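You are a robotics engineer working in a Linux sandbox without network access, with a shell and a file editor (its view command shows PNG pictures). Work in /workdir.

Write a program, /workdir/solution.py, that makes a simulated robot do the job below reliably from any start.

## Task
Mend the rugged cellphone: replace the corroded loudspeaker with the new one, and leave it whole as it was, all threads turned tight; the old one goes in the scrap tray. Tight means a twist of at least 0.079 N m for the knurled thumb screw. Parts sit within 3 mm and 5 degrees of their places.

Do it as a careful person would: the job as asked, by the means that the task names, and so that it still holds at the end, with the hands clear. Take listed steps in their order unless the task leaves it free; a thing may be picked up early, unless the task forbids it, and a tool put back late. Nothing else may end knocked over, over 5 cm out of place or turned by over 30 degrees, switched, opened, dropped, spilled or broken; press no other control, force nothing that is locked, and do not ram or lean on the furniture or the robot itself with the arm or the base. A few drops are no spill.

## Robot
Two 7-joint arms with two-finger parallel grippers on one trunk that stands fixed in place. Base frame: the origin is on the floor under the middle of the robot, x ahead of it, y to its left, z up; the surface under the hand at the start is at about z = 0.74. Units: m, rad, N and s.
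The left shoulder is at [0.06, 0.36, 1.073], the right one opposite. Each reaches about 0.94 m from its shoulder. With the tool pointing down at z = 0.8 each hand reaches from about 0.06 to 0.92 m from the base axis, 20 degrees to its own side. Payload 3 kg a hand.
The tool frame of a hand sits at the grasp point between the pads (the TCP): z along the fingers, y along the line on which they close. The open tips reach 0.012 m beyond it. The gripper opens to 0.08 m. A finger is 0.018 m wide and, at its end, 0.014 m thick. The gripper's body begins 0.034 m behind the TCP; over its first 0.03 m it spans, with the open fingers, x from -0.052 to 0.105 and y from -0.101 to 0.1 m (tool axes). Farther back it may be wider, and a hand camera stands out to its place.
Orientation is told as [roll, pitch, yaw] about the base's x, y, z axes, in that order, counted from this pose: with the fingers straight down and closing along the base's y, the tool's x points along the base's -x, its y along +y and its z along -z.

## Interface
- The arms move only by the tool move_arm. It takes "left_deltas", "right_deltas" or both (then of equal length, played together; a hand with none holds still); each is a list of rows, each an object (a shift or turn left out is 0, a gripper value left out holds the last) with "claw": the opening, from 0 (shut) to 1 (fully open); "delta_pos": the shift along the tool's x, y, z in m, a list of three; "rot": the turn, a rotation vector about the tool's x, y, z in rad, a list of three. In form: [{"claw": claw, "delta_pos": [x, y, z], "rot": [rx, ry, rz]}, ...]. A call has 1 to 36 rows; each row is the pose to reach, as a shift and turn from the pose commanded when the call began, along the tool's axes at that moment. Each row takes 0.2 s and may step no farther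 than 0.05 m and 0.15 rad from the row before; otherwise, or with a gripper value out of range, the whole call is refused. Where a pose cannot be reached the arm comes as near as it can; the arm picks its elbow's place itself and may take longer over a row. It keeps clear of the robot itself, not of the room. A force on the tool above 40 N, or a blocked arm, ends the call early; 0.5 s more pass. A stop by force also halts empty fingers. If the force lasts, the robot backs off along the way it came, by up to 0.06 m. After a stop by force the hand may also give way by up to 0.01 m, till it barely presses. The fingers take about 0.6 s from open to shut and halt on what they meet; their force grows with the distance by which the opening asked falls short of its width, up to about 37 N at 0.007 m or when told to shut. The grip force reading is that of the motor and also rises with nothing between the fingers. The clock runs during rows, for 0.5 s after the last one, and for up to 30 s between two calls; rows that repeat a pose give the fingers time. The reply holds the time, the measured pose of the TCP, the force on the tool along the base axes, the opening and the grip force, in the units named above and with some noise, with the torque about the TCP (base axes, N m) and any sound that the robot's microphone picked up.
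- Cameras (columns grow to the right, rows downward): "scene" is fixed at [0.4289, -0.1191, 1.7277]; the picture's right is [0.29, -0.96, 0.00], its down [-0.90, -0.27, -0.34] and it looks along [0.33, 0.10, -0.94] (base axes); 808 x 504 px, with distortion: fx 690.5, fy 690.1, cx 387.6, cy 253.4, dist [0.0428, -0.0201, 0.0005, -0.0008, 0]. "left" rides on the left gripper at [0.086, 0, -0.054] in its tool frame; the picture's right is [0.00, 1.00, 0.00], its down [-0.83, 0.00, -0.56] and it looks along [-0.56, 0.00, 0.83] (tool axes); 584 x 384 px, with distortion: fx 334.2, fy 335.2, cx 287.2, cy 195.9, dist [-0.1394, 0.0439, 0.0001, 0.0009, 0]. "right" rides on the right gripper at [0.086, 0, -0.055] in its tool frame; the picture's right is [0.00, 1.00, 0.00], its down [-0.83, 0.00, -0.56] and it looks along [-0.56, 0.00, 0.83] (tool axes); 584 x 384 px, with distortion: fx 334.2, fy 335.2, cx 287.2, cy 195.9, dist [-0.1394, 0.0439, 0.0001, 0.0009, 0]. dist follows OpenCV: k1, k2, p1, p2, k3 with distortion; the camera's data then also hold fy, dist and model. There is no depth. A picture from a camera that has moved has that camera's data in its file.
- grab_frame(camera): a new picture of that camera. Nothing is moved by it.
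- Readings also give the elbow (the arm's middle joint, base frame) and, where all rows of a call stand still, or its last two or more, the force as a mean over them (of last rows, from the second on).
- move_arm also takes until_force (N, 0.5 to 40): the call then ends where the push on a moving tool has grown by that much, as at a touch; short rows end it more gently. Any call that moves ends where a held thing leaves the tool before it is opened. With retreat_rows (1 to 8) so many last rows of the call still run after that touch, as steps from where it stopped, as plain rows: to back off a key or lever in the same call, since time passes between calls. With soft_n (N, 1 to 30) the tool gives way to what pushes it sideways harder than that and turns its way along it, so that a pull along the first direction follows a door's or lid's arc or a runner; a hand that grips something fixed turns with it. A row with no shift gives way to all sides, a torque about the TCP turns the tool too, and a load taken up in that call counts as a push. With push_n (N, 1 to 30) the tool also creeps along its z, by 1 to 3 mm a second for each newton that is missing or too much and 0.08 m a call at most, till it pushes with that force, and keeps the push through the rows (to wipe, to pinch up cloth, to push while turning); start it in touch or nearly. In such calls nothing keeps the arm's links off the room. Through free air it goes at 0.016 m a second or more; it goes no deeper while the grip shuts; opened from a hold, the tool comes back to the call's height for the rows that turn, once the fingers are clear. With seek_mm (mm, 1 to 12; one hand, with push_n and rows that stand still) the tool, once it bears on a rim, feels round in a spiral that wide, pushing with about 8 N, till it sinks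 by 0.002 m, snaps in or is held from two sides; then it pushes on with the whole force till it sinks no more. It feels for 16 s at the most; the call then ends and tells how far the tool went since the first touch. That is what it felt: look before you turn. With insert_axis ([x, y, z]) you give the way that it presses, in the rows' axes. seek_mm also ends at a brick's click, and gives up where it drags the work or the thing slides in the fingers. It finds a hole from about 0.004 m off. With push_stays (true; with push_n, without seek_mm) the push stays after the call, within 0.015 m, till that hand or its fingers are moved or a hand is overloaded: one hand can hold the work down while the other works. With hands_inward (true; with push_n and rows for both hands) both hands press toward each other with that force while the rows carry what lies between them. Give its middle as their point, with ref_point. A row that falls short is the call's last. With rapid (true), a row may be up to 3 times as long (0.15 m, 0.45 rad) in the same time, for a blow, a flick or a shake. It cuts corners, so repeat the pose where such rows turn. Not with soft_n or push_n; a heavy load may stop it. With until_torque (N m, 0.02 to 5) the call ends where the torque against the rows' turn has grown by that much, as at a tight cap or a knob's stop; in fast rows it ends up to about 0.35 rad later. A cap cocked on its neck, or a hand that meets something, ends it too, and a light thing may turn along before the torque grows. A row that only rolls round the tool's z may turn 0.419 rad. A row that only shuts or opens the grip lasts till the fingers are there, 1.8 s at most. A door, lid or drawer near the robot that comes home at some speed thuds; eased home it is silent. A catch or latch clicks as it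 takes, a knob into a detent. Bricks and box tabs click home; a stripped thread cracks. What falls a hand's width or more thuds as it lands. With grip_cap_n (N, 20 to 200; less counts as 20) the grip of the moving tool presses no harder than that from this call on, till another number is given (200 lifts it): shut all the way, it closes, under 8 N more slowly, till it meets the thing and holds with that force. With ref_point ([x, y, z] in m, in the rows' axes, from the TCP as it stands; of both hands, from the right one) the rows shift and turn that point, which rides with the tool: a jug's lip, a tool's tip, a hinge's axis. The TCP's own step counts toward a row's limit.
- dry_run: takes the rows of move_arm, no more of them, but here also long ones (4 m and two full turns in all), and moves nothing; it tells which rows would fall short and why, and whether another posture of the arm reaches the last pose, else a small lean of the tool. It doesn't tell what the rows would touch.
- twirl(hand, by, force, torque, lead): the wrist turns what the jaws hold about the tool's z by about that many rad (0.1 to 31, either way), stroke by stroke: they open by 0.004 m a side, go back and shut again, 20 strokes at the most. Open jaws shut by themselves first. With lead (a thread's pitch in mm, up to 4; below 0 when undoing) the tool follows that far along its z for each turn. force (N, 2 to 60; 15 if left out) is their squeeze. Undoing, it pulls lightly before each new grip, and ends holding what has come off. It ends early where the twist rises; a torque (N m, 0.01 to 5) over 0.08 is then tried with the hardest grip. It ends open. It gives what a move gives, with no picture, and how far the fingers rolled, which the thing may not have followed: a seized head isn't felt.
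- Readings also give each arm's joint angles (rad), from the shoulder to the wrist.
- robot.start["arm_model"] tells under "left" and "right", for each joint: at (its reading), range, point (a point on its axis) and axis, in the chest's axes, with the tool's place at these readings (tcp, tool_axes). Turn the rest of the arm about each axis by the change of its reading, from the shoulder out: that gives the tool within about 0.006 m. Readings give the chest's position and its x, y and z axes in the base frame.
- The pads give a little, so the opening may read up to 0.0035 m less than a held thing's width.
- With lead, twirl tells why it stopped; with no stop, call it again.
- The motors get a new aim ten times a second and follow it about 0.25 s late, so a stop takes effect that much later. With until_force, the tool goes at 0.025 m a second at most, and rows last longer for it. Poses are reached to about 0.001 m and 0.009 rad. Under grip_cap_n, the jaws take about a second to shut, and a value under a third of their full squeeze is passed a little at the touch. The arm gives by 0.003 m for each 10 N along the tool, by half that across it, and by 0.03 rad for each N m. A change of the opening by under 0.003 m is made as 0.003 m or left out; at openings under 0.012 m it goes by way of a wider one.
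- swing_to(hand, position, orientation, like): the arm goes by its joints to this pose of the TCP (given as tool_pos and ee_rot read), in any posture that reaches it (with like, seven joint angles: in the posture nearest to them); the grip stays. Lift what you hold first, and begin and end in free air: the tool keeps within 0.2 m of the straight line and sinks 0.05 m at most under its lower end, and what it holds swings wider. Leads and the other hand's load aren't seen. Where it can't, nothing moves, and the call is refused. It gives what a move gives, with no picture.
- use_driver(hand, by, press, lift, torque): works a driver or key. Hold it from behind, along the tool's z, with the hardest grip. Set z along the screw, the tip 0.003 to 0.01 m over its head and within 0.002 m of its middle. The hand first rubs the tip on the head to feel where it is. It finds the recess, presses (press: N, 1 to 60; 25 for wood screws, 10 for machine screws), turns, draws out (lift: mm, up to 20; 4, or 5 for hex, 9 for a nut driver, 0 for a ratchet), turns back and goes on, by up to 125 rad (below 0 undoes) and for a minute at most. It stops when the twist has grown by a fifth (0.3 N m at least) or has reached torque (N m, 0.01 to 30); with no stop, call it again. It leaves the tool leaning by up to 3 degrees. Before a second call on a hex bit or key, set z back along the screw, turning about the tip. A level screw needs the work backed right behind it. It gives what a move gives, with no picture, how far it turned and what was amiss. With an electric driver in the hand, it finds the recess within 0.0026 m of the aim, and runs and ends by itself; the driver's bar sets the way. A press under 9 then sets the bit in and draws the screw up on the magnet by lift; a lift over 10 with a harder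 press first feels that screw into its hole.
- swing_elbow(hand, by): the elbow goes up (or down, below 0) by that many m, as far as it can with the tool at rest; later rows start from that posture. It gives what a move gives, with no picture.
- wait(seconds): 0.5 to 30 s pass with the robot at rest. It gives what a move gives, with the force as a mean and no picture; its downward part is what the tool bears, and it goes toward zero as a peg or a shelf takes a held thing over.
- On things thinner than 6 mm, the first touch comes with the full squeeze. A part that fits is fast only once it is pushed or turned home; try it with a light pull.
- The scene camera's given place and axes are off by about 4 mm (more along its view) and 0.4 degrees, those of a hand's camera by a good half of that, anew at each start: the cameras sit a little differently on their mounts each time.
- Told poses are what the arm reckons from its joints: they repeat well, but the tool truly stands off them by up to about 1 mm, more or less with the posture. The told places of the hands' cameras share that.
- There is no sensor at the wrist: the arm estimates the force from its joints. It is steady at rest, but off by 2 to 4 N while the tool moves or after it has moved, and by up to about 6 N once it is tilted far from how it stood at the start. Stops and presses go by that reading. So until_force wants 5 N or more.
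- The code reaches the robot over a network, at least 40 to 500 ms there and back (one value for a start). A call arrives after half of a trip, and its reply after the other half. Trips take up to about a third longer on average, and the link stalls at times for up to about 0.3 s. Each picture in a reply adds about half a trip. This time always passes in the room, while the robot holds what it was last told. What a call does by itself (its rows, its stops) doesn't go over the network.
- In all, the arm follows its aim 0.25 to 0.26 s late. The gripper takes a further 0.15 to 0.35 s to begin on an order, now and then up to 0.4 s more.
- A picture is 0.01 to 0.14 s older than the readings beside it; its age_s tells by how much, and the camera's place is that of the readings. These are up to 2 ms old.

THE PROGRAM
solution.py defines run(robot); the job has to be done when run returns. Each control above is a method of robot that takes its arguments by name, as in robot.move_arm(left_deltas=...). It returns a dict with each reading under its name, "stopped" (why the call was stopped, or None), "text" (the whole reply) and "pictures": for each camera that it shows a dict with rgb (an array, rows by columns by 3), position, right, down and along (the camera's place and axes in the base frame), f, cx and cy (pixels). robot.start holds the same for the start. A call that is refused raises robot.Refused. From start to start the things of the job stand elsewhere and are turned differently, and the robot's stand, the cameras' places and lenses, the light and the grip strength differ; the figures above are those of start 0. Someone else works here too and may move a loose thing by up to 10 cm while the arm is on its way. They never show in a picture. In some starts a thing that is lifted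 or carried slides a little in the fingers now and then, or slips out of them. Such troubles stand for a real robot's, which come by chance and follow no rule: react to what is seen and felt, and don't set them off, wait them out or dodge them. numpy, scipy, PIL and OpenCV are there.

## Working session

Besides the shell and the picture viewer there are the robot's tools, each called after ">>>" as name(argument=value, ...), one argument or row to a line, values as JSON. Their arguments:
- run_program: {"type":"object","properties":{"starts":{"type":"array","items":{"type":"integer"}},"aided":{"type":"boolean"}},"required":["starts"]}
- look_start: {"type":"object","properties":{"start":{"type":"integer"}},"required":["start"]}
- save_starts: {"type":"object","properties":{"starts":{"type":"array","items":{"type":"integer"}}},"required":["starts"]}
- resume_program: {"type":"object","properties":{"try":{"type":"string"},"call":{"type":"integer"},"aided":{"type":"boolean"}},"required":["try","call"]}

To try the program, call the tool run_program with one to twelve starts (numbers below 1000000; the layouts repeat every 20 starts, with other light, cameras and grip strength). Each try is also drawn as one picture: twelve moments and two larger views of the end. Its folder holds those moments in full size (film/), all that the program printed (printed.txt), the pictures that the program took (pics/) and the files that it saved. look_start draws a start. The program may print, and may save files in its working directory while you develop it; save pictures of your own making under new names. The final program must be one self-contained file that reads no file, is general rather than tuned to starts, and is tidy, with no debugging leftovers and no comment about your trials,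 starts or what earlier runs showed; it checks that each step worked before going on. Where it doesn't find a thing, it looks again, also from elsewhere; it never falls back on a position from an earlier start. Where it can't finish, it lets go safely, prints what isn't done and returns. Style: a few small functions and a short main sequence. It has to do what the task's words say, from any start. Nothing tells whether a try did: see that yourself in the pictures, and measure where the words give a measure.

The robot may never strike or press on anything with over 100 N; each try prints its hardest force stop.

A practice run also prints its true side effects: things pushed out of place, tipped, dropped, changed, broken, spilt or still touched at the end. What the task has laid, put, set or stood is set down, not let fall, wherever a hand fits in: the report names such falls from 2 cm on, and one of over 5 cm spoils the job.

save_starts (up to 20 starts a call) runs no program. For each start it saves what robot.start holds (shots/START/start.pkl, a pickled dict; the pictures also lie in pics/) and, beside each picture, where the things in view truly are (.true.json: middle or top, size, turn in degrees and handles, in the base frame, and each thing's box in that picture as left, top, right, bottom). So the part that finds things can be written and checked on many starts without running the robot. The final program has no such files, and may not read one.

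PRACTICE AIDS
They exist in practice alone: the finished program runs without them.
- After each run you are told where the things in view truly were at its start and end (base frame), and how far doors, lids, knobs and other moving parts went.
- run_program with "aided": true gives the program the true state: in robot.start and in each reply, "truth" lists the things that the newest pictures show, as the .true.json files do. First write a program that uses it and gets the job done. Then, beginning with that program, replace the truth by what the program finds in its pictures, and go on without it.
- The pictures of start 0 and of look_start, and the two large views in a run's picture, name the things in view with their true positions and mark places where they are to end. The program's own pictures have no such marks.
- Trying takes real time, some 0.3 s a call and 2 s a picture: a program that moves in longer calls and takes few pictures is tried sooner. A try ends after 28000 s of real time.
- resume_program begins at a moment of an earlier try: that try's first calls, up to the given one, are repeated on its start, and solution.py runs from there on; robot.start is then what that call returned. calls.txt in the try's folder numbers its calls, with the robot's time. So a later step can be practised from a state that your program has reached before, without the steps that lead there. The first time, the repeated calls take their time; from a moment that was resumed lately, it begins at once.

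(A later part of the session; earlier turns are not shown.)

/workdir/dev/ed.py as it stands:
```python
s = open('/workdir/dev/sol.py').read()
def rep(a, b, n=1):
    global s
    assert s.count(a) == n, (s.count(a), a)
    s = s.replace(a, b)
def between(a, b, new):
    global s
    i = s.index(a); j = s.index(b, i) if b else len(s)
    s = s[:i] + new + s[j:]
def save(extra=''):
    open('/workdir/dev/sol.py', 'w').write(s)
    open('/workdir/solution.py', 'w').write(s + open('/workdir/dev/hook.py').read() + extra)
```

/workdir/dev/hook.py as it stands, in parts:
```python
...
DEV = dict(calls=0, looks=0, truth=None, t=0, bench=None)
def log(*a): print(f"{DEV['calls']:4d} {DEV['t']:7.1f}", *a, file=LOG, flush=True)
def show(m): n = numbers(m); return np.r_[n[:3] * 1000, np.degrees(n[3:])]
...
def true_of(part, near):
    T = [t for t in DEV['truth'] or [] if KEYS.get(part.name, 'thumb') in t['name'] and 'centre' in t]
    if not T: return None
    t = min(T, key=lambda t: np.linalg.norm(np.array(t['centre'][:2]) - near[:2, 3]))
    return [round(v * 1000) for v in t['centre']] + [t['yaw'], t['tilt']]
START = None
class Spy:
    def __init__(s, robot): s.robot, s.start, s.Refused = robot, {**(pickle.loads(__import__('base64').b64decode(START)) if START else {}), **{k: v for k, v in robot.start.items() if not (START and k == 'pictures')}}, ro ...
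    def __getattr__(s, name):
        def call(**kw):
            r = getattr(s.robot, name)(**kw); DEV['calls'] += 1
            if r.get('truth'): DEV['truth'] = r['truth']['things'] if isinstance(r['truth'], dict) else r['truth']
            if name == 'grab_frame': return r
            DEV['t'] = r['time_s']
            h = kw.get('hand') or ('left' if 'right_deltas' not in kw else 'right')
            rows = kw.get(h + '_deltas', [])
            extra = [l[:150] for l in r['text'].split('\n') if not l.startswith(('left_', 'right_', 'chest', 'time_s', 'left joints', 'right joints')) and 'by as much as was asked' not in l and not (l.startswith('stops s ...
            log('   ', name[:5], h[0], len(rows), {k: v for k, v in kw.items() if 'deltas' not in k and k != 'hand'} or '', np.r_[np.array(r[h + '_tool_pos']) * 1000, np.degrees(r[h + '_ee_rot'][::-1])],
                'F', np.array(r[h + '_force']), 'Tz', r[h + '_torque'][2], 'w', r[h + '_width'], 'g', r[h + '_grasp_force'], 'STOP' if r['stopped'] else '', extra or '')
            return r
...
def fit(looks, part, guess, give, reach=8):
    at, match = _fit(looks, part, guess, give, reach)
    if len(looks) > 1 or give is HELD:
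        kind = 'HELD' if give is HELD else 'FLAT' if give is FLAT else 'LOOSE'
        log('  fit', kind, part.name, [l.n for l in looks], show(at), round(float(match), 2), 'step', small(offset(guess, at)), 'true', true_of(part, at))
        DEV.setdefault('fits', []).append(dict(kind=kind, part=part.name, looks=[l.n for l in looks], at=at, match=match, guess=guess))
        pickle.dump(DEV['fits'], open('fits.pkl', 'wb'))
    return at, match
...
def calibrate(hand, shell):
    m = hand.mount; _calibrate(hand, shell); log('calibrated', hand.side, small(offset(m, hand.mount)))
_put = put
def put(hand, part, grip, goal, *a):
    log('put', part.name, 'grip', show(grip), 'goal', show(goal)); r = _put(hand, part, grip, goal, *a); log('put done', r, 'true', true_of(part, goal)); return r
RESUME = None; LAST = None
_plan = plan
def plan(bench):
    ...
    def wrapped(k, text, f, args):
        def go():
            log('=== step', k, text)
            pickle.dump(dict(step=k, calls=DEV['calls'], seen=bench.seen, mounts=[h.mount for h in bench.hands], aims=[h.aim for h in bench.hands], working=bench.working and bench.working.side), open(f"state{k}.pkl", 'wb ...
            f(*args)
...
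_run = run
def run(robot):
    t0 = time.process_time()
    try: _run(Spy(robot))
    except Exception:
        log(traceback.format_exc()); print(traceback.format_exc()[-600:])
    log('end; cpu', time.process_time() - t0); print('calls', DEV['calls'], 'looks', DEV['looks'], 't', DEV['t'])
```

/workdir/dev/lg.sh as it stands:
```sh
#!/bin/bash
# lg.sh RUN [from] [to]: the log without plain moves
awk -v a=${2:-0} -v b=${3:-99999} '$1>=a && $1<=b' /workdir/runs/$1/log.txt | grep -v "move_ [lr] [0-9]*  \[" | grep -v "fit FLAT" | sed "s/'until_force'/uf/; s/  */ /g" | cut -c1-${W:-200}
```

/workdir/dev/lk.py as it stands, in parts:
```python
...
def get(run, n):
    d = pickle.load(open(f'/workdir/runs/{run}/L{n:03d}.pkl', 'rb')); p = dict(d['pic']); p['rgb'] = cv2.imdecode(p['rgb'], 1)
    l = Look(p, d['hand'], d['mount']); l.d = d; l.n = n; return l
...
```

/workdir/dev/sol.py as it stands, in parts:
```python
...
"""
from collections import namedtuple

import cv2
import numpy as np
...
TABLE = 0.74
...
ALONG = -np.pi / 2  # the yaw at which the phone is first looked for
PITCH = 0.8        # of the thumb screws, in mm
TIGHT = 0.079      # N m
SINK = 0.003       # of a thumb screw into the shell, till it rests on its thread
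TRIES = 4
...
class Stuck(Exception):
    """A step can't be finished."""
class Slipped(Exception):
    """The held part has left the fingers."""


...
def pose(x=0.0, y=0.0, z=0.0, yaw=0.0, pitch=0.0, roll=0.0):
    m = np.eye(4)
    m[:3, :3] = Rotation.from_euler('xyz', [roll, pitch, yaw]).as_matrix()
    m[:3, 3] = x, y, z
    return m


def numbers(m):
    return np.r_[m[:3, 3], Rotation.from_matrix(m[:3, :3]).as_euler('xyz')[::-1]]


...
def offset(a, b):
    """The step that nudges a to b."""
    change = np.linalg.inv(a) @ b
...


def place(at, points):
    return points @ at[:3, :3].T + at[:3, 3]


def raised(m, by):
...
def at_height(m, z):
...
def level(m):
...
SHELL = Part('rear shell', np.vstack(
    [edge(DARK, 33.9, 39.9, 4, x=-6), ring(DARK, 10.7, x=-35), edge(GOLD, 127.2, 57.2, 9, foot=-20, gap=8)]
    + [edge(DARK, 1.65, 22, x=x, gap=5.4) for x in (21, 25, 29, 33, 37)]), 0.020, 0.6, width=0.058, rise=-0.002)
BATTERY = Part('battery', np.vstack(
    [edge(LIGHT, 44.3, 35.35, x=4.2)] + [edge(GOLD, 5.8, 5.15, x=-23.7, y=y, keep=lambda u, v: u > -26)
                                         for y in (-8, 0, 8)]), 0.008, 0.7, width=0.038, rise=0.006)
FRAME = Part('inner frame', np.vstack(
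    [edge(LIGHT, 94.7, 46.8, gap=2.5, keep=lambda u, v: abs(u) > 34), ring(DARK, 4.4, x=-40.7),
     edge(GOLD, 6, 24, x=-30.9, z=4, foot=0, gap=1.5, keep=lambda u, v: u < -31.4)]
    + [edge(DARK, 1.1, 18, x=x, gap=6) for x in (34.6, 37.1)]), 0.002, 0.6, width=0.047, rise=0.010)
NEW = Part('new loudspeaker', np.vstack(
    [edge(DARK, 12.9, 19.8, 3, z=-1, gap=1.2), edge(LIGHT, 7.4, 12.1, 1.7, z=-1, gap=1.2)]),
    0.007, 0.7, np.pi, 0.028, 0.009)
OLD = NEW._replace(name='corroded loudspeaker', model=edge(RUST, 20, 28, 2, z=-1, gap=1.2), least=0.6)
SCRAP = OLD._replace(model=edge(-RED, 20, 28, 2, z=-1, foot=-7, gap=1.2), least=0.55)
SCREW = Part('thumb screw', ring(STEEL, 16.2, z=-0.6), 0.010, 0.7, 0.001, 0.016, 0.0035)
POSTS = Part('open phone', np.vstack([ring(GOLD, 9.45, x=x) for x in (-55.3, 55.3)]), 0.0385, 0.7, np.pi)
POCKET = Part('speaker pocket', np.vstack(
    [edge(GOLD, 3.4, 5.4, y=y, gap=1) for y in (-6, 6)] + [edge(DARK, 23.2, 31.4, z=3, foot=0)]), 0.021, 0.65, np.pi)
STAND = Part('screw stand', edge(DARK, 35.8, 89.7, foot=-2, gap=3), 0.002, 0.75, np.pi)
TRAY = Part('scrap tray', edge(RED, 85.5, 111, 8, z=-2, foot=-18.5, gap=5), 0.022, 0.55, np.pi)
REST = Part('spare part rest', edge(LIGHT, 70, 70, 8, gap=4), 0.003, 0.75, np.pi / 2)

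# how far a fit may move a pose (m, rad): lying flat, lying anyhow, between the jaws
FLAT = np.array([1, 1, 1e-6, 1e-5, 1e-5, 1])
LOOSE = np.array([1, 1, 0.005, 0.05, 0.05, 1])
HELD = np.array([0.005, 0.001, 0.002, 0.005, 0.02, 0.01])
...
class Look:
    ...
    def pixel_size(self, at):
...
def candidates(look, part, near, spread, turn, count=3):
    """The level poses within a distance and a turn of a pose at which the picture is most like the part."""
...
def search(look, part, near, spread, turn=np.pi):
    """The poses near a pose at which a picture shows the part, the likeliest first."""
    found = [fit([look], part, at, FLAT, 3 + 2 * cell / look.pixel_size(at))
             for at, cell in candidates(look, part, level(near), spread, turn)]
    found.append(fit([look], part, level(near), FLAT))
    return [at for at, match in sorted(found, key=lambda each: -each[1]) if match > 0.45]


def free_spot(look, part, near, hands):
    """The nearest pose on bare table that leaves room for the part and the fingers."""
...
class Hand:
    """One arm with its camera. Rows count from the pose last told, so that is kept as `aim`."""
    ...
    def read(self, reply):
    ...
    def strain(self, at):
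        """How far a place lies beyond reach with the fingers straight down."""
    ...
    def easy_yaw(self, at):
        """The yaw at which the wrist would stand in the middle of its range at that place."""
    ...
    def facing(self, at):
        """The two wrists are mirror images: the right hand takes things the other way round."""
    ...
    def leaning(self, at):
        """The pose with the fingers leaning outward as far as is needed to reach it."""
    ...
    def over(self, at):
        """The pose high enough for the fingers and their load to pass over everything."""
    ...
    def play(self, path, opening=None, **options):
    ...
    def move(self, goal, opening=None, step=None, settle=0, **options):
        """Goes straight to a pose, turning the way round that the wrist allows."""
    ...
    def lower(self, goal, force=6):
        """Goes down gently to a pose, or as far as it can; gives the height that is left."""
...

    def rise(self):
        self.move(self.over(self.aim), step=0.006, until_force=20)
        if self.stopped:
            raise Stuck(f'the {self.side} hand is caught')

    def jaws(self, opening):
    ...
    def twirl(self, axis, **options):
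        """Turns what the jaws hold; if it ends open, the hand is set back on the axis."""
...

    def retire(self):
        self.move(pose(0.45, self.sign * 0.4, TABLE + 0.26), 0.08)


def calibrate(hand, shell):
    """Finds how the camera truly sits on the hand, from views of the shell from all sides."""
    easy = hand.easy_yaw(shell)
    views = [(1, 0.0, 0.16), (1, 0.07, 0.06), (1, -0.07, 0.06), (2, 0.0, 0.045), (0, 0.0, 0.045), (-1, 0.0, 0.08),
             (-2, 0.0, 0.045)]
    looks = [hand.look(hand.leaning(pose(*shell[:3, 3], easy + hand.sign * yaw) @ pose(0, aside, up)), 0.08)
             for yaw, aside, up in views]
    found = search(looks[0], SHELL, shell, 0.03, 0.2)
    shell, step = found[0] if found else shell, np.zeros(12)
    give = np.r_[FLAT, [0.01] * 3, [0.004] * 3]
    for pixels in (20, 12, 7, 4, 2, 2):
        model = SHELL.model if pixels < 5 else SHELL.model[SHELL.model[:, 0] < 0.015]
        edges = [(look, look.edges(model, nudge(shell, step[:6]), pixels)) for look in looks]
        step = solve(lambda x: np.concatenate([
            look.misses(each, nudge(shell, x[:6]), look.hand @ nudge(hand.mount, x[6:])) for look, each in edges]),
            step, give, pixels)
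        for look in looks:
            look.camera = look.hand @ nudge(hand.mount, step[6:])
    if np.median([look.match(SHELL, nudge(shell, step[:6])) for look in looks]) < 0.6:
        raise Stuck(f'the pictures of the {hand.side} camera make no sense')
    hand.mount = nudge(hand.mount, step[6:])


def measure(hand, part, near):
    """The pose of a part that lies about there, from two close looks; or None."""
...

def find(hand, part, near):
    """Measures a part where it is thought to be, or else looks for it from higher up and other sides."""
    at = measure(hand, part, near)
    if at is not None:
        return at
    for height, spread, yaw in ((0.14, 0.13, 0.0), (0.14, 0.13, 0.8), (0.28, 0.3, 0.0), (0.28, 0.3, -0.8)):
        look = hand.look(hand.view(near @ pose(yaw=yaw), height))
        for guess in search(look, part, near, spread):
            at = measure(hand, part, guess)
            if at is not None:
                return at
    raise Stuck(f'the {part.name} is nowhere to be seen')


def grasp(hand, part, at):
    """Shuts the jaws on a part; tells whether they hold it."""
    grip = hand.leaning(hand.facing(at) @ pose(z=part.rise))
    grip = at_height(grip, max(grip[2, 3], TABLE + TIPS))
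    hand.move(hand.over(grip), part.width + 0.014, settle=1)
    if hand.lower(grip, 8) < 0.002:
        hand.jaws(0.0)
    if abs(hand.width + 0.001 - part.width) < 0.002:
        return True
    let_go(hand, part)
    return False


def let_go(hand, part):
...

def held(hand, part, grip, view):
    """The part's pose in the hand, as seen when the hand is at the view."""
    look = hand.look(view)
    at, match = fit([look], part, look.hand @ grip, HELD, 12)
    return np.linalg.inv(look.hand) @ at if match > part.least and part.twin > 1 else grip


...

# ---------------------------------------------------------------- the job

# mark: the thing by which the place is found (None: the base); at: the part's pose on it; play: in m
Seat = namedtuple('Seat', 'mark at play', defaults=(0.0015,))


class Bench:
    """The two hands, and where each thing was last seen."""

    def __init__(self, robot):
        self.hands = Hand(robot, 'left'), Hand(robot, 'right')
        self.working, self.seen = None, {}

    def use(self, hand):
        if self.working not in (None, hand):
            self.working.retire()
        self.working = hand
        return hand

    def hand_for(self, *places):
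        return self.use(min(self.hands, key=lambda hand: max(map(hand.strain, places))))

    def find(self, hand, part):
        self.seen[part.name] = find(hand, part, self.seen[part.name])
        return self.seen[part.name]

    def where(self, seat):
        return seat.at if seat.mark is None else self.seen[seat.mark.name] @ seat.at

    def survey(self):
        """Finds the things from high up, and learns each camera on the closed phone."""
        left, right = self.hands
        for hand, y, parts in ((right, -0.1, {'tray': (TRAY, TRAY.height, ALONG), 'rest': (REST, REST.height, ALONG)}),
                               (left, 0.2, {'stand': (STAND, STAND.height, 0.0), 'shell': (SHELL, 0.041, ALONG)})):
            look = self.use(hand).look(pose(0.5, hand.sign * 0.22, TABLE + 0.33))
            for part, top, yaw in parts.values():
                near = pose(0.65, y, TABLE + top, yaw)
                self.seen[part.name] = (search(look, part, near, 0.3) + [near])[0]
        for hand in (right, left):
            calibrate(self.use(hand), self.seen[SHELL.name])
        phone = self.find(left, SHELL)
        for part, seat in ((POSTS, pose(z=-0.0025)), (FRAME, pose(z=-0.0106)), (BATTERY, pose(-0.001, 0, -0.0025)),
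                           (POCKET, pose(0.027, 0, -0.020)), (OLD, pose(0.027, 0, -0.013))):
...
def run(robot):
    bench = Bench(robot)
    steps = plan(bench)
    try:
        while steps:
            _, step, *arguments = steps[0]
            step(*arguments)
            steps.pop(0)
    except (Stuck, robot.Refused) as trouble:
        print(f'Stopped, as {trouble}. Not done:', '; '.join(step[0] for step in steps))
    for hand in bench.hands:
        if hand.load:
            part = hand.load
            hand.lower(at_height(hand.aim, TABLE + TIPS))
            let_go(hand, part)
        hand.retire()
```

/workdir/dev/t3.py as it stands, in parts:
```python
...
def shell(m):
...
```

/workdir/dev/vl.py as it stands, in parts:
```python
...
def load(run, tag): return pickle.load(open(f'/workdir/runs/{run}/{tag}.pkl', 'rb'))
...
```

```bash
cd /workdir; awk '$1>=338 && $1<=406' runs/020_start4/log.txt | sed 's/  */ /g' | awk '/TWIST|STOPPED/{print; next} {for(i=1;i<=NF;i++) if($i=="Tz") printf "%s:%s(%s) ", $3, $(i+1), $(i+3)}'; grep "^ 338" runs/020_start4/log.txt | cut -c150-500
```

```text
twirl:-0.22(0.0252) move_:-0.18(0.0252) move_:0.03(0.0252)  340 1075.5 STOPPED [608, 165, 782, -104.0, 0]
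move_:0.05(0.0147) move_:0.17(0.0147) wait:0.16(0.0147) move_:0.13(0.0237) wait:0.13(0.0237)  345 1083.0 TWIST 0.06 0.04 0.03 [608, 165, 782, -108.0, 0]
move_:0.12(0.0147) move_:0.19(0.0147) wait:0.15(0.0147) move_:0.08(0.0237) wait:0.08(0.0237)  350 1091.1 TWIST 0.06 0.11 0.07 [608, 165, 782, -111.0, 0]
move_:0.07(0.0147) move_:0.21(0.0147) wait:0.13(0.0147) move_:0.02(0.0237) wait:0.02(0.0237)  355 1098.9 TWIST 0.06 0.19 0.11 [608, 165, 782, -114.0, 0]
move_:0.0(0.0147) move_:0.09(0.0147) wait:0.04(0.0147) move_:0.01(0.0237) wait:0.01(0.0237)  360 1107.0 TWIST 0.06 0.08 0.03 [608, 165, 782, -117.0, 0]
move_:0.0(0.0147) move_:0.07(0.0147) wait:0.01(0.0147) move_:-0.05(0.0237) wait:-0.04(0.0237)  365 1114.4 TWIST 0.06 0.12 0.05 [608, 165, 782, -121.0, 0]
move_:-0.06(0.0147) move_:0.07(0.0147) wait:0.03(0.0147) move_:-0.04(0.0237) wait:-0.03(0.0237)  370 1121.8 TWIST 0.06 0.11 0.06 [608, 165, 782, -124.0, 0]
move_:-0.05(0.0147) move_:0.05(0.0147) wait:0.05(0.0147) move_:-0.03(0.0237) wait:-0.02(0.0237)  375 1129.7 TWIST 0.12 0.08 0.07 [608, 165, 782, -129.0, 0]
move_:-0.05(0.0147) move_:-0.04(0.0147) wait:-0.15(0.0147) move_:-0.19(0.0246) wait:-0.19(0.0246)  380 1137.2 TWIST 0.12 0.15 0.04 [608, 165, 782, -133.0, 0]
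move_:-0.19(0.0147) move_:-0.06(0.0147) wait:-0.09(0.0147) move_:-0.13(0.0246) wait:-0.13(0.0246)  385 1144.4 TWIST 0.12 0.07 0.04 [608, 165, 782, -135.0, 0]
move_:-0.13(0.0147) move_:0.05(0.0147) wait:0.03(0.0147) move_:-0.03(0.0237) wait:-0.03(0.0237)  390 1151.9 TWIST 0.12 0.08 0.06 [608, 165, 782, -135.0, 0]
move_:0.0(0.0147) move_:0.06(0.0147) wait:0.01(0.0147) move_:-0.03(0.0246) wait:-0.02(0.0246)  395 1159.3 TWIST 0.24 0.09 0.03 [608, 165, 782, -137.0, 0]
move_:-0.02(0.0147) move_:0.1(0.0147) wait:0.06(0.0147) move_:0.02(0.0237) wait:0.02(0.0237)  400 1166.8 TWIST 0.24 0.08 0.04 [608, 165, 782, -138.0, 0]
move_:0.05(0.0147) move_:0.09(0.0147) wait:0.03(0.0147) move_:0.0(0.0246) wait:0.0(0.0246)  405 1174.0 TWIST 0.24 0.09 0.03 [608, 165, 782, -140.0, 0]
move_:-0.12(0.0246) 2 w 0.0252 g 0.0 STOP ['stops so far: 1, the hardest at 40 N', 'fingers rolled: 1.763', 'strokes: 3', 'stopped: the twist at the wrist rose to the torque asked for']
```

```bash
cd /workdir/dev; cat > /tmp/e.py <<'E'
import sys; sys.path.insert(0,'/workdir/dev')
from ed import *
rep("""# how far a fit may move a pose (m, rad): lying flat, lying anyhow, between the jaws
FLAT = np.array([1, 1, 1e-6, 1e-5, 1e-5, 1])
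""", """# how far a fit may move a pose (m, rad): lying flat, flat at any height, lying anyhow, between the jaws
FLAT = np.array([1, 1, 1e-6, 1e-5, 1e-5, 1])
LEVEL = np.array([1, 1, 0.003, 1e-5, 1e-5, 1])
""")
rep("""    found = [fit([look], part, at, FLAT, 3 + 2 * cell / look.pixel_size(at))
             for at, cell in candidates(look, part, level(near), spread, turn)]
    found.append(fit([look], part, level(near), FLAT))""", """    found = [fit([look], part, at, LEVEL, 3 + 2 * cell / look.pixel_size(at))
             for at, cell in candidates(look, part, level(near), spread, turn)]
    found.append(fit([look], part, level(near), LEVEL))""")
rep("shell, step = found[0] if found else shell, np.zeros(12)", "shell, step = at_height(found[0], shell[2, 3]) if found else shell, np.zeros(12)")
rep("""    def retire(self):""", """    def overview(self, at, height, yaw):
        \"\"\"The pose that high over the table from which the camera looks outward at a place.\"\"\"
        return self.leaning(pose(*at[:2, 3], TABLE + height, yaw) @ pose(0.054 - 0.6 * height))

    def retire(self):""")
rep("""    def rise(self):""", """    def seek(self):
        self.play([self.aim] * 3, push_n=8, seek_mm=3)
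        self.aim = self.at

    def rise(self):""")
between("def find(hand, part, near):", "def grasp(", '''def sightings(hand, part, near, heights):
    """Rough poses at which the part may lie, seen from these heights and from several sides."""
    for height in heights:
        for yaw in (0.0, 0.6, -0.6):
            yield from search(hand.look(hand.overview(near, height, yaw)), part, near, height * 0.9)


def find(hand, part, near):
    """Measures a part where it is thought to be, or else looks for it from higher up and other sides."""
    for guess in chain([near], sightings(hand, part, near, (0.17, 0.33))):
        at = measure(hand, part, guess)
        if at is not None:
            return at
    raise Stuck(f'the {part.name} is nowhere to be seen')


''')
rep("from collections import namedtuple\n", "from collections import namedtuple\nfrom itertools import chain\n")
between("def held(hand", "# ---------------------------------------------------------------- the job", '''def lift(hand, part, at):
    """Lifts the gripped part from its pose; gives its pose in the hand, which the jaws have centred."""
    x, _, z, _, pitch, _ = numbers(np.linalg.inv(hand.at) @ at)
    hand.load = part
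    hand.rise()
    return pose(x, 0, z) @ hand.facing(pose(pitch=pitch))


def held(hand, grip, goal):
    """Carries the part over its goal and looks how it now lies in the hand."""
    look = hand.look(hand.over(hand.leaning(goal @ np.linalg.inv(grip))))
    at, match = fit([look], hand.load, look.hand @ grip, HELD, 12)
    return np.linalg.inv(look.hand) @ at if match > hand.load.least else grip


def gauge(hand, grip, goal):
    """The grip on a screw, put right by touching the shell beside the hole with its tip."""
    touch = goal @ pose(0.008, 0, SINK) @ np.linalg.inv(grip)
    hand.move(hand.over(touch))
    higher = hand.lower(raised(touch, -0.006)) - 0.006
    hand.rise()
    return raised(grip, -higher)


def put(hand, grip, goal, slack):
    """Lowers the held part to its goal, feeling for it if it lands on a rim; tells whether it got there."""
    down = hand.leaning(goal @ np.linalg.inv(grip))
    hand.move(at_height(down, hand.aim[2, 3] - 0.003))
    if hand.lower(raised(down, -0.005)) - 0.005 > slack:
        hand.seek()
    return abs(hand.at[2, 3] - down[2, 3]) < slack


def undo(hand, at):
    """Turns the gripped screw till it comes off its thread; gives its pose then."""
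    for _ in range(8):
        hand.twirl(at, by=-31, force=20, lead=-PITCH)
        if hand.width < SCREW.width + 0.003:
            return at_height(hand.at, at[2, 3] + 0.009)
    raise Stuck('a thumb screw does not come off')


def stroke(hand):
    """Turns the screw on a little with the hardest grip; gives the twist that it bore."""
    hand.jaws(0.0)
    hand.play([hand.aim @ pose(yaw=-turn) for turn in (0.03, 0.06, 0.09)])
    twist = hand.twist
    hand.jaws(SCREW.width + 0.008)
    return twist - hand.twist


def tighten(hand, at):
    """Turns a screw down to a pose and then tight; tells whether it is felt to be tight."""
    if not any(hand.twirl(at, by=31, force=15, lead=PITCH, torque=0.1) for _ in range(6)):
        raise Stuck('a thumb screw does not take')
    hand.move(pose(*at[:2, 3], at[2, 3] + SCREW.rise, hand.easy_yaw(at) + 0.7), settle=1)
    twists = [stroke(hand) for _ in range(4)]
    while np.mean(twists[-4:]) < 1.2 * TIGHT and len(twists) < 14:
        twists.append(stroke(hand))
    hand.rise()
    return np.mean(twists[-4:]) > TIGHT


''')
between("# mark: the thing by which", "def run(robot)", '''# mark: the thing by which the place is found (None: the base); at: the part's pose on it;
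# slack: in the depth felt; play: in the pose seen
Seat = namedtuple('Seat', 'mark at slack play', defaults=(0.0015, 0.002))


class Bench:
    """The two hands, and where each thing was last seen."""

    def __init__(self, robot):
        self.hands = Hand(robot, 'left'), Hand(robot, 'right')
        self.working, self.seen = None, {}

    def use(self, hand):
        if self.working not in (None, hand):
            self.working.retire()
        self.working = hand
        return hand

    def hand_for(self, *places):
        return self.use(min(self.hands, key=lambda hand: max(map(hand.strain, places))))

    def find(self, part):
        self.seen[part.name] = find(self.working, part, self.seen[part.name])
        return self.seen[part.name]

    def where(self, seat):
        return seat.at if seat.mark is None else self.seen[seat.mark.name] @ seat.at

    def sight(self, part, near):
        for at in sightings(self.working, part, near, (0.33, 0.26)):
            self.seen[part.name] = at_height(at, near[2, 3])
            return
        raise Stuck(f'the {part.name} is nowhere to be seen')

    def survey(self):
        """Finds the things from high up, and learns each camera on the closed phone."""
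        left, right = self.hands
        self.use(left)
        self.sight(SHELL, pose(0.65, 0.15, TABLE + 0.041, ALONG))
        calibrate(left, self.seen[SHELL.name])
        phone = self.find(SHELL)
        self.sight(STAND, pose(phone[0, 3], phone[1, 3] + 0.15, TABLE + STAND.height))
        calibrate(self.use(right), phone)
        for part in (TRAY, REST):
            self.sight(part, pose(phone[0, 3], phone[1, 3] - 0.2, TABLE + part.height, ALONG))
        for part, seat in ((POSTS, pose(z=-0.0025)), (FRAME, pose(z=-0.0106)), (BATTERY, pose(z=-0.0025)),
                           (POCKET, pose(0.027, 0, -0.020)), (OLD, pose(0.027, 0, -0.013))):
            self.seen[part.name] = phone @ seat
        self.seen[NEW.name] = pose(*self.seen[REST.name][:2, 3], TABLE + 0.019, ALONG)

    def take(self, part, seat=None):
        """Grips a part, found by itself or by its seat; gives its pose."""
        for _ in range(TRIES):
            at = self.find(seat.mark) @ seat.at if seat else self.find(part)
            if grasp(self.working, part, at):
                return at
        raise Stuck(f'the {part.name} cannot be gripped')

    def set_down(self, part, at, seat):
        """Carries the gripped part from its pose into a seat, and lets go once it is felt to be in."""
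        hand = self.working
        grip = lift(hand, part, at)
        for _ in range(TRIES):
            if seat.mark and part.width < SMALL:
                self.find(seat.mark)
            goal = self.seen[part.name] = self.where(seat)
            grip = held(hand, grip, goal)
            if put(hand, gauge(hand, grip, goal) if seat.mark is SHELL else grip, goal, seat.slack):
                return let_go(hand, part)
            hand.rise()
        raise Stuck(f'the {part.name} does not go into its place')

    def bring(self, part, seat, there=None):
        """Takes a part from where it lies and sets it into a seat."""
        for _ in range(TRIES):
            hand = self.hand_for(self.seen[part.name], self.where(seat))
            if seat.mark and part.width > SMALL:
                self.find(seat.mark)
            try:
                self.set_down(part, self.take(part), seat)
            except Slipped:
                self.seen[part.name] = at_height(hand.facing(level(hand.at)), TABLE + part.height)
                hand.rise()
                continue
            miss = offset(self.where(seat), self.find(there or part))
            if np.linalg.norm(miss[:3]) < seat.play and np.linalg.norm(miss[3:]) < 25 * seat.play:
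                return
        raise Stuck(f'the {part.name} does not get to its place')

    def lay_aside(self, part, hands):
        phone = self.seen[POSTS.name]
        hand = self.hand_for(self.seen[part.name])
        look = hand.look(hand.overview(phone, 0.33, 0.0))
        self.bring(part, Seat(None, free_spot(look, part, phone, hands), 0.003, 0.03))

    def fit_speaker(self):
        if all(hand.strain(self.seen[NEW.name]) + hand.strain(self.seen[POCKET.name]) for hand in self.hands):
            self.lay_aside(NEW, self.hands)
        self.bring(NEW, Seat(POCKET, pose(z=0.007)))

    def unscrew(self, hole, socket):
        hand = self.hand_for(self.where(hole), self.where(socket))
        at = self.take(SCREW, hole._replace(at=raised(hole.at, -THREAD)))
        self.set_down(SCREW, undo(hand, at), socket)

    def screw_in(self, hole, socket):
        hand = self.hand_for(self.where(hole), self.where(socket))
        self.set_down(SCREW, self.take(SCREW, socket), hole)
        home = raised(self.take(SCREW, hole), -THREAD)
        tight = tighten(hand, home)
        if abs(find(hand, SCREW, home)[2, 3] - home[2, 3]) > 0.003:
            raise Stuck('a thumb screw stands proud')
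        if not tight:
            print('A thumb screw is as tight as the fingers can turn it, which may not be enough.')


def plan(bench):
    """The steps of the job: what each one is, and the call that does it."""
    screws = [(end, Seat(SHELL, pose(-0.055 * way, 0, 0.015, -ALONG)), Seat(STAND, pose(0, 0.025 * way, 0.020), 0.004))
              for end, way in (('upper', 1), ('lower', -1))]
    stack = [(SHELL, Seat(POSTS, pose(z=0.0025))), (BATTERY, Seat(FRAME, pose(-0.001, 0, 0.008), play=0.0025)),
             (FRAME, Seat(POSTS, pose(z=-0.0081)))]
    return ([('find the things', bench.survey)]
            + [(f'take out the {end} screw', bench.unscrew, hole, socket) for end, hole, socket in screws]
            + [(f'take off the {part.name}', bench.lay_aside, part, bench.hands[:1]) for part, _ in stack]
            + [('scrap the old loudspeaker', bench.bring, OLD, Seat(TRAY, pose(z=-0.011), 0.003, 0.02), SCRAP),
               ('fit the new loudspeaker', bench.fit_speaker)]
            + [(f'put back the {part.name}', bench.bring, part, seat) for part, seat in reversed(stack)]
            + [(f'turn the {end} screw tight', bench.screw_in, hole, socket) for end, hole, socket in screws])


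''')
rep("SINK = 0.003 ", "THREAD = 0.005     # from there till it is tight\nSMALL = 0.03       # a load narrower than this doesn't block the camera's view\n@@SINK = 0.003 ")
import ed, re
m=re.search(r"(THREAD = .*\nSMALL = .*\n)@@(SINK = .*\n)", ed.s); ed.s=ed.s.replace(m.group(0), m.group(2)+m.group(1))
rep("except (Stuck, robot.Refused) as trouble:", "except (Stuck, Slipped, robot.Refused) as trouble:")
h=open('/workdir/dev/hook.py').read()
i=h.index("def put(hand"); j=h.index("RESUME = None")
h=h[:i]+'''def put(hand, grip, goal, slack):
    part = hand.load; log('put', part.name, 'grip', show(grip), 'goal', show(goal)); r = _put(hand, grip, goal, slack)
    log('put done', r, 'dz', round((hand.at @ grip)[2, 3] * 1000 - goal[2, 3] * 1000, 1), 'true', true_of(part, goal)); return r
_stroke = stroke
def stroke(hand):
    r = _stroke(hand); log('twist', round(r, 2), true_of(SCREW, hand.at)); return r
_sight = Bench.sight
def sight(self, part, near):
    _sight(self, part, near); log('sighted', part.name, show(self.seen[part.name]), 'true', true_of(part, self.seen[part.name]))
Bench.sight = sight
'''+h[j:]
h=h.replace("""            if name == 'grab_frame': return r""","""            if r.get('truth'): TRUTHS.append((DEV['calls'], r.get('time_s'), DEV['truth']))
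            if name == 'grab_frame': return r""")
h=h.replace("START = None\n","START = None; TRUTHS = []\n")
h=h.replace("    log('end; cpu'","    pickle.dump(TRUTHS, open('truths.pkl', 'wb'))\n    log('end; cpu'")
open('/workdir/dev/hook.py','w').write(h)
save()
E
python /tmp/e.py; python -c "
import sys; sys.path.insert(0,'/workdir/dev'); import sol"; python -m pyflakes sol.py 2>&1 | head; sed -n 12,28p sol.py; cat t8.py | head -30; python t8.py
```

```text
python3.13: No module named pyflakes
MM = 0.001
TABLE = 0.74
TIPS = 0.0125      # from the TCP to the ends of the fingers
CLEAR = 0.055      # above the table: over everything that lies on it, bar the leaflet
REACH = 0.79       # from the shoulder, with the fingers straight down
ALONG = -np.pi / 2  # the yaw at which the phone is first looked for
PITCH = 0.8        # of the thumb screws, in mm
TIGHT = 0.079      # N m
SINK = 0.003       # of a thumb screw into the shell, till it rests on its thread
THREAD = 0.005     # from there till it is tight
SMALL = 0.03       # a load narrower than this doesn't block the camera's view
TRIES = 4
FLIP = np.diag([-1.0, 1.0, -1.0, 1.0])


class Stuck(Exception):
import json, glob, numpy as np, pickle
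for s in range(20):
    T = {}
    for f in glob.glob(f'shots/{s}/pics/*.true.json'):
        for t in json.load(open(f))['things']:
            if 'centre' in t: T[t['name']] = t
    st = pickle.load(open(f'shots/{s}/start.pkl', 'rb'))
    sh = [np.array(st['chest position']) + st['arm_model'][h]['point'][0] for h in ('left', 'right')]
    [T.setdefault(n, dict(centre=[0, 0], yaw=0)) for n in ('new loudspeaker', 'scrap tray')]
    d = lambda p: [round(float(np.linalg.norm(np.array(p[:2]) - q[:2])), 3) for q in sh]
    ph = np.array(T['rugged cellphone']['centre']); lf = T.setdefault('leaflet', dict(centre=ph, yaw=0))
    rel = lambda n: np.round(np.array(T[n]['centre'][:2]) - ph[:2], 3).tolist()
    print(s, ph[:2], 'pocket', d(ph + [0, -.027, 0]), 'new', d(T['new loudspeaker']['centre']), rel('new loudspeaker'), T['new loudspeaker']['yaw'], 'tray', d(T['scrap tray']['centre']), rel('scrap tray'), 'leaf', rel('leaflet'), lf['yaw'])Traceback (most recent call last):
  File "/workdir/dev/t8.py", line 7, in <module>
    st = pickle.load(open(f'shots/{s}/start.pkl', 'rb'))
                     ~~~~^^^^^^^^^^^^^^^^^^^^^^^^^^^^^^
FileNotFoundError: [Errno 2] No such file or directory: 'shots/0/start.pkl'
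```

```bash
cd /workdir/dev; cat > /tmp/e.py <<'E'
import sys; sys.path.insert(0,'/workdir/dev')
from ed import *
rep("""        self.use(left)
        self.sight(SHELL""", """        right.retire()
        self.use(left)
        self.sight(SHELL""")
save()
E
python /tmp/e.py
```

```text
(no output)
```

>>> run_program(
  starts=[25,31],
  aided=true,
)

```text
start 25: the program ran to its end; ended at 1343 s after 432 calls; force stops 0; side effects: none; picture: runs/021_start25/film.png
truly, at the start (base frame, m): new loudspeaker middle [0.628, -0.072, 0.755], turned -86.0 degrees; yellow rear shell middle [0.658, 0.06, 0.771], turned -90.0 degrees; knurled thumb screw middle [0.658, 0.115, 0.782], turned -90.0 degrees; knurled thumb screw middle [0.658, 0.005, 0.782], turned -90.0 degrees; scrap tray top [0.588, -0.18, 0.744], turned -90.0 degrees; scrap tray middle [0.588, -0.18, 0.751], turned -90.0 degrees; spare part rest middle [0.628, -0.072, 0.746], turned -86.0 degrees; screw stand middle [0.738, 0.26, 0.746], turned -90.0 degrees; rugged cellphone middle [0.658, 0.06, 0.766], turned -90.0 degrees
truly, at the end (base frame, m): yellow rear shell middle [0.658, 0.06, 0.771], turned -90.0 degrees; knurled thumb screw middle [0.658, 0.115, 0.782], turned -143.0 degrees; knurled thumb screw middle [0.658, 0.005, 0.782], turned -114.0 degrees; corroded loudspeaker middle [0.589, -0.18, 0.747], turned 0.0 degrees; scrap tray top [0.588, -0.18, 0.744], turned -90.0 degrees; scrap tray middle [0.588, -0.18, 0.751], turned -90.0 degrees; screw stand middle [0.738, 0.261, 0.746], turned -90.0 degrees
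calls 432 looks 105 t 1342.9

start 31: the program ran to its end; ended at 1355 s after 427 calls; force stops 0; side effects: none; picture: runs/021_start31/film.png
truly, at the start (base frame, m): new loudspeaker middle [0.847, -0.166, 0.755], turned -124.0 degrees; yellow rear shell middle [0.758, 0.06, 0.771], turned -90.0 degrees; knurled thumb screw middle [0.758, 0.115, 0.782], turned -90.0 degrees; knurled thumb screw middle [0.758, 0.005, 0.782], turned -90.0 degrees; scrap tray top [0.688, -0.18, 0.744], turned -90.0 degrees; scrap tray middle [0.688, -0.18, 0.751], turned -90.0 degrees; rugged cellphone middle [0.758, 0.06, 0.766], turned -90.0 degrees; screw stand middle [0.838, 0.26, 0.746], turned -90.0 degrees
truly, at the end (base frame, m): yellow rear shell middle [0.758, 0.06, 0.771], turned -90.0 degrees; knurled thumb screw middle [0.758, 0.115, 0.782], turned -132.0 degrees; knurled thumb screw middle [0.758, 0.005, 0.782], turned -131.0 degrees; corroded loudspeaker middle [0.689, -0.18, 0.747], turned 180.0 degrees; scrap tray top [0.688, -0.18, 0.744], turned -90.0 degrees; scrap tray middle [0.688, -0.18, 0.751], turned -90.0 degrees
calls 427 looks 110 t 1354.6
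```

```bash
cd /workdir; cat > dev/sm.py <<'E'
"""sm.py RUN...: one short summary per try"""
import sys, re, glob
for pat in sys.argv[1:]:
  for d in sorted(glob.glob(f'/workdir/runs/{pat}*'), key=lambda s: (s.split('/')[-1][:3], int(s.split('start')[-1]))):
    L = open(d + '/log.txt').read().split('\n'); out = []; tw = []; grip = 0; low = {}
    for l in L:
        n = l.split()[0] if l.strip() else ''
        if '=== step' in l: step = l.split('step')[1].split()[0]; out.append(f'|{step}')
        m = re.search(r' g ([\d.]+)', l)
        if m: grip = max(grip, float(m.group(1)))
        if 'seek_mm' in l:
            m = re.search(r'first touch: \[([^\]]*)', l); out.append('seek' + (str([round(float(x) * 1000, 1) for x in m.group(1).split(',')]).replace(' ', '') if m else '?'))
        if 'put done' in l:
            m = re.search(r'put done (\w+) dz (\S+)', l); out.append(('ok' if m.group(1) == 'True' else f'FAIL@{n}:') + m.group(2))
        if 'left the' in l or 'leaves' in l or 'slipped' in l.lower(): out.append(f'SLIP@{n}')
        if ' twist ' in l and 'twirl' not in l: out.append('t' + l.split('twist')[1].split()[0][-2:].replace('.', ''))
        m = re.search(r'fit (HELD|LOOSE) (.*?) \[[\d, ]*\] \[[^\]]*\] ([\d.]+) step \[([^\]]*)\]', l)
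        if m:
            st = [float(x) for x in m.group(4).split()]; q = float(m.group(3)); name = m.group(2)
            if m.group(1) == 'HELD' and q > 0.6 and (max(map(abs, st[:3])) > 1.2 or max(map(abs, st[3:])) > 1.5): out.append(f'HELD@{n}:{q}{st}'.replace(' ', ''))
            if m.group(1) == 'LOOSE' and q < 0.78: out.append(f'low@{n}:{name.split()[-1]}={q}')
        if 'Traceback' in l: out.append('CRASH')
        if 'thud' in l or 'crack' in l: out.append(f'SOUND@{n}')
    print(d.split('/')[-1], f'g{grip:.0f}', ' '.join(out)); 
    p = open(d + '/printed.txt').read().strip().split('\n')
    if len(p) > 1: print('    ', p[0][:130])
E
python dev/sm.py 021; grep -h "slip\|held thing\|left the\|leaves" runs/018_start11/log.txt | cut -c100-400
```

```text
021_start25 g33 |0 |1 ok0.2 |2 ok0.1 |3 ok0.1 |4 ok-0.5 |5 ok0.3 |6 ok-0.2 |7 ok0.6 |8 seek[-2.0,0.4,-4.5] ok-0.5 |9 ok-0.7 |10 ok0.1 |11 HELD@295:0.62[1.9,-0.4,-1.0,-0.0,0.3,0.0] ok-0.6 t06 t08 t07 t09 t08 t06 t08 t09 t1 t09 t08 t09 t1 t11 |12 ok-0.8 t08 t06 t08 t07 t07 t11 t09 t09 t09
021_start31 g32 |0 |1 seek[-0.1,0.3,-8.4] FAIL@66:-8.0 ok0.3 |2 ok0.9 |3 ok0.1 |4 ok-0.8 |5 ok-0.1 |6 ok1.2 |7 ok1.6 ok0.4 |8 seek[-1.5,0.1,-0.1] ok-0.7 |9 ok-0.6 |10 ok0.1 |11 ok-0.7 t05 t05 t07 t07 t13 t13 |12 ok-0.9 t06 t06 t06 t06 t1 t11 t08 t07 t14
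 0.0 g 30.2 STOP ['stopped in row 10 (right hand): the held thing left the tool; the commanded pose is now the measured one']
```

View /workdir/runs/021_start31/film.png

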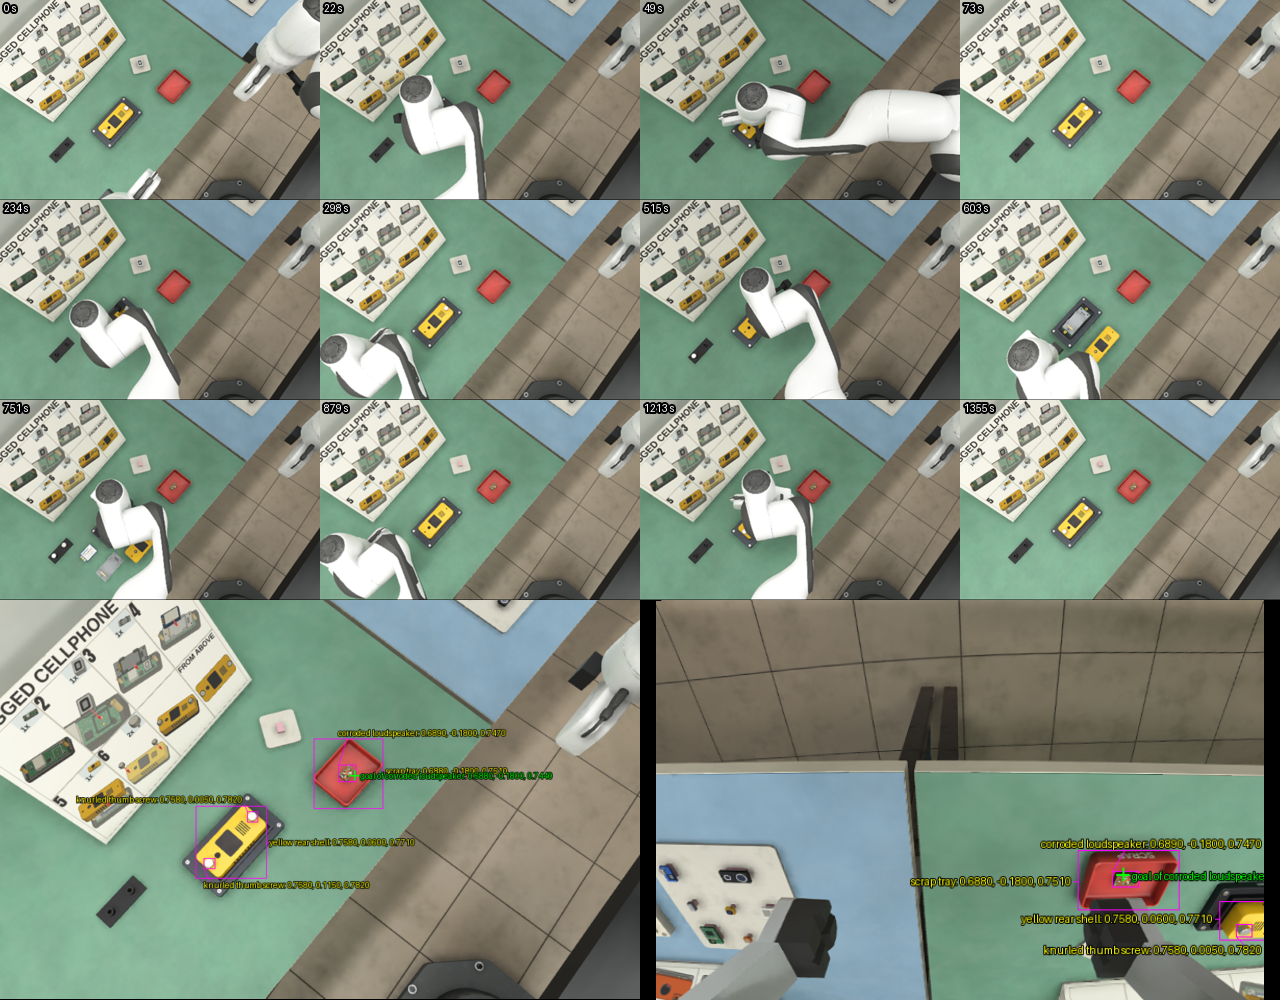

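```bash
cd /workdir; W=330 dev/lg.sh 021_start31 50 78; echo; W=260 dev/lg.sh 021_start25 222 245; for s in 25 31; do grep -h " twist \|twirl.*'by': 31" runs/021_start$s/log.txt | sed 's/  */ /g' | awk '/twirl/{printf "\n%s ", substr($0, index($0,"fingers")); next} {printf "%s(%s) ", $4, $8}'; done
```

```text
 50 84.6 move_ l 7 {uf: 8} [757.5 114.6 794.7 -0.1 0.1 -0.1] F [1.2 0.1 0.5] Tz 0.01 w 0.03 g 0.0 
 52 160.3 twirl l 0 {'by': -31, 'force': 20, 'lead': -0.8} [757.5 114.4 795.8 100.8 -0.3 0.0] F [ 0.4 0.1 -0.4] Tz -0.1 w 0.0251 g 0.0 ['fingers rolled: -17.453', 'strokes: 7']
 54 234.4 twirl l 0 {'by': -31, 'force': 20, 'lead': -0.8} [757.6 114.5 797.3 90.6 -0.2 0.0] F [ 0.3 -0.5 -0.5] Tz -0.02 w 0.0251 g 0.2 ['fingers rolled: -15.533', 'strokes: 6']
 56 265.8 twirl l 0 {'by': -31, 'force': 20, 'lead': -0.8} [758.1 114.2 802.7 90.6 -0.3 0.0] F [ 1.0 0.3 -0.8] Tz -0.27 w 0.0152 g 20.3 STOP ['fingers rolled: -6.283', 'strokes: 3', 'stopped: it has come off its thread and is still held']
 57 266.7 move_ l 1 {uf: 20} [757.8 114.2 808.2 90.6 -0.3 0.0] F [ 2.0 -0.2 -0.6] Tz -0.26 w 0.0152 g 20.4 
 61 272.5 fit LOOSE screw stand [23, 24] [837.9 259.6 741.9 -0.1 -0.1 -0.2] 1.0 step [ 0.2 -0.2 -0.2 -0.2 -0.1 -0.0] true [838, 260, 746, -90.0, 0]
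 63 274.2 fit HELD thumb screw [25] [839.1 283.5 806.1 0.1 -0.3 -0.0] 0.38 step [ 1.2 -0.7 0.1 -0.0 -0.2 -0.0] true [839, 285, 797, -96.0, 0]
 63 274.2 put thumb screw grip [-0.0 0.0 -2.7 0.0 0.0 0.0] goal [837.8 284.6 762.0 -0.0 -0.0 -0.0]
 65 280.0 move_ l 23 {uf: 6} [837.9 284.1 770.3 0.1 -0.1 0.0] F [ 1.5 -0.6 0.5] Tz 0.15 w 0.0152 g 19.6 STOP 
 66 297.6 move_ l 3 {'push_n': 8, 'seek_mm': 3} [838.0 285.0 756.7 -0.5 -0.2 -0.4] F [-2.5 -5.2 8.9] Tz -0.06 w 0.0152 g 20.8 ['the left tool went since the first touch: [-0.0001, 0.0003, -0.0084]']
 66 297.6 put done False dz -8.0 true [839, 285, 754, -100.0, 3]
 67 300.4 move_ l 9 {uf: 20} [838.2 287.8 802.9 -0.4 0.1 -0.3] F [ 1.3 0.4 -0.1] Tz -0.2 w 0.0152 g 20.7 
 71 304.2 fit LOOSE screw stand [26, 27] [838.2 264.5 742.2 1.0 0.2 0.2] 1.0 step [ 0.1 -0.1 -0.0 0.2 0.2 0.1] true [839, 265, 746, -89.0, 0]
 73 306.0 fit HELD thumb screw [28] [841.6 290.4 805.3 1.0 -0.0 0.0] 0.44 step [ 3.5 0.8 -0.5 0.0 0.2 0.0] true [839, 290, 805, -98.0, 3]
 73 306.0 put thumb screw grip [-0.0 0.0 -2.7 0.0 0.0 0.0] goal [838.0 289.5 762.0 0.9 -0.0 0.0]
 75 312.5 move_ l 23 {uf: 6} [837.9 289.4 765.0 1.0 -0.2 0.0] F [1.5 0.2 0.7] Tz 0.1 w 0.0152 g 20.6 STOP 
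 75 312.5 put done True dz 0.3 true [839, 290, 762, -98.0, 3]
 77 316.1 move_ l 8 {uf: 20} [837.8 289.7 807.4 1.0 -0.2 0.0] F [ 2.6 -0.2 0.0] Tz -0.23 w 0.03 g 0.0 
 77 316.1 === step 2 take out the lower screw

 222 725.7 move_ l 25 {uf: 8} [558.4 266.6 757.7 -89.7 0.1 0.0] F [0.0 1.1 1.5] Tz -0.05 w 0.0605 g 0.1 
 223 727.0 move_ l 3 {uf: 8} [558.0 266.4 752.1 -89.7 0.1 0.0] F [-0.6 1.2 1.4] Tz -0.01 w 0.0605 g 0.1 
 225 731.6 move_ l 10 {uf: 20} [557.9 266.8 807.7 -89.7 0.1 0.0] F [-1.1 1.1 -0.4] Tz -0.02 w 0.0458 g 31.2 
 227 735.1 fit HELD inner frame [71] [657.3 59.3 796.9 -90.0 -0.2 -0.1] 0.71 step [-0.2 -0.2 -0.1 -0.1 -0.2 -0.2] true [658, 61, 798, -90.0, 0]
 227 735.1 put inner frame grip [ -0.0 -0.2 -10.4 -0.2 -0.4 -0.1] goal [657.3 58.7 770.4 -90.0 0.0 -0.0]
 229 739.5 move_ l 15 {uf: 6} [658.5 58.4 785.2 -89.7 0.1 0.0] F [ 0.0 -0.3 1.2] Tz 0.03 w 0.0458 g 31.6 STOP 
 230 747.5 move_ l 3 {'push_n': 8, 'seek_mm': 3} [656.7 58.8 780.3 -90.1 0.7 0.4] F [1.4 0.5 0.5] Tz -0.07 w 0.0458 g 32.1 STOP ['the left tool went since the first touch: [-0.002, 0.0004, -0.0045]', 'stopped in row 3 (left hand): it sank and bears again, or i
 230 747.5 put done True dz -0.5 true [657, 60, 771, -90.0, 0]
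 232 750.3 move_ l 5 {uf: 20} [656.5 59.1 807.4 -90.1 0.7 0.4] F [-0.6 0.1 -0.5] Tz -0.14 w 0.0609 g 0.1 
 236 753.6 fit LOOSE inner frame [72, 73] [656.7 58.7 769.9 -90.1 -0.2 0.0] 0.94 step [ 0.2 0.4 -0.4 0.0 -0.2 0.0] true [657, 60, 771, -90.0, 0]
 236 753.6 === step 9 put back the battery
 240 757.1 fit LOOSE inner frame [74, 75] [656.4 59.1 770.1 -90.1 -0.1 0.2] 0.9 step [ 0.1 0.2 -0.3 0.2 -0.1 0.0] true [657, 60, 771, -90.0, 0]
 244 761.2 fit LOOSE battery [76, 77] [657.5 207.7 747.8 -89.7 0.3 -0.4] 1.0 step [-0.3 -0.2 0.6 -0.4 0.3 -0.0] true [658, 208, 744, -90.0, 0]

fingers rolled: 19.897', 'strokes: 7'] 
fingers rolled: 15.708', 'strokes: 6'] 
fingers rolled: 1.518', 'strokes: 3', 'stopped: the twist at the wrist rose to the torque asked for'] 0.06(-108.0,) 0.08(-112.0,) 0.07(-116.0,) 0.09(-120.0,) 0.08(-124.0,) 0.06(-128.0,) 0.08(-131.0,) 0.09(-135.0,) 0.1(-138.0,) 0.09(-139.0,) 0.08(-140.0,) 0.09(-140.0,) 0.1(-142.0,) 0.11(-143.0,) 
fingers rolled: 20.071', 'strokes: 7'] 
fingers rolled: 15.708', 'strokes: 6'] 
fingers rolled: 2.182', 'strokes: 3', 'stopped: the twist at the wrist rose to the torque asked for'] 0.08(-92.0,) 0.06(-96.0,) 0.08(-100.0,) 0.07(-103.0,) 0.07(-107.0,) 0.11(-111.0,) 0.09(-112.0,) 0.09(-113.0,) 0.09(-114.0,) 
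fingers rolled: 19.722', 'strokes: 7'] 
fingers rolled: 15.708', 'strokes: 6'] 
fingers rolled: 1.937', 'strokes: 3', 'stopped: the twist at the wrist rose to the torque asked for'] 0.05(-113.0,) 0.05(-119.0,) 0.07(-123.0,) 0.07(-128.0,) 0.13(-131.0,) 0.13(-132.0,) 
fingers rolled: 19.722', 'strokes: 7'] 
fingers rolled: 15.708', 'strokes: 6'] 
fingers rolled: 1.937', 'strokes: 3', 'stopped: the twist at the wrist rose to the torque asked for'] 0.06(-104.0,) 0.06(-107.0,) 0.06(-111.0,) 0.06(-115.0,) 0.1(-119.0,) 0.11(-122.0,) 0.08(-126.0,) 0.07(-129.0,) 0.14(-131.0,) 
```

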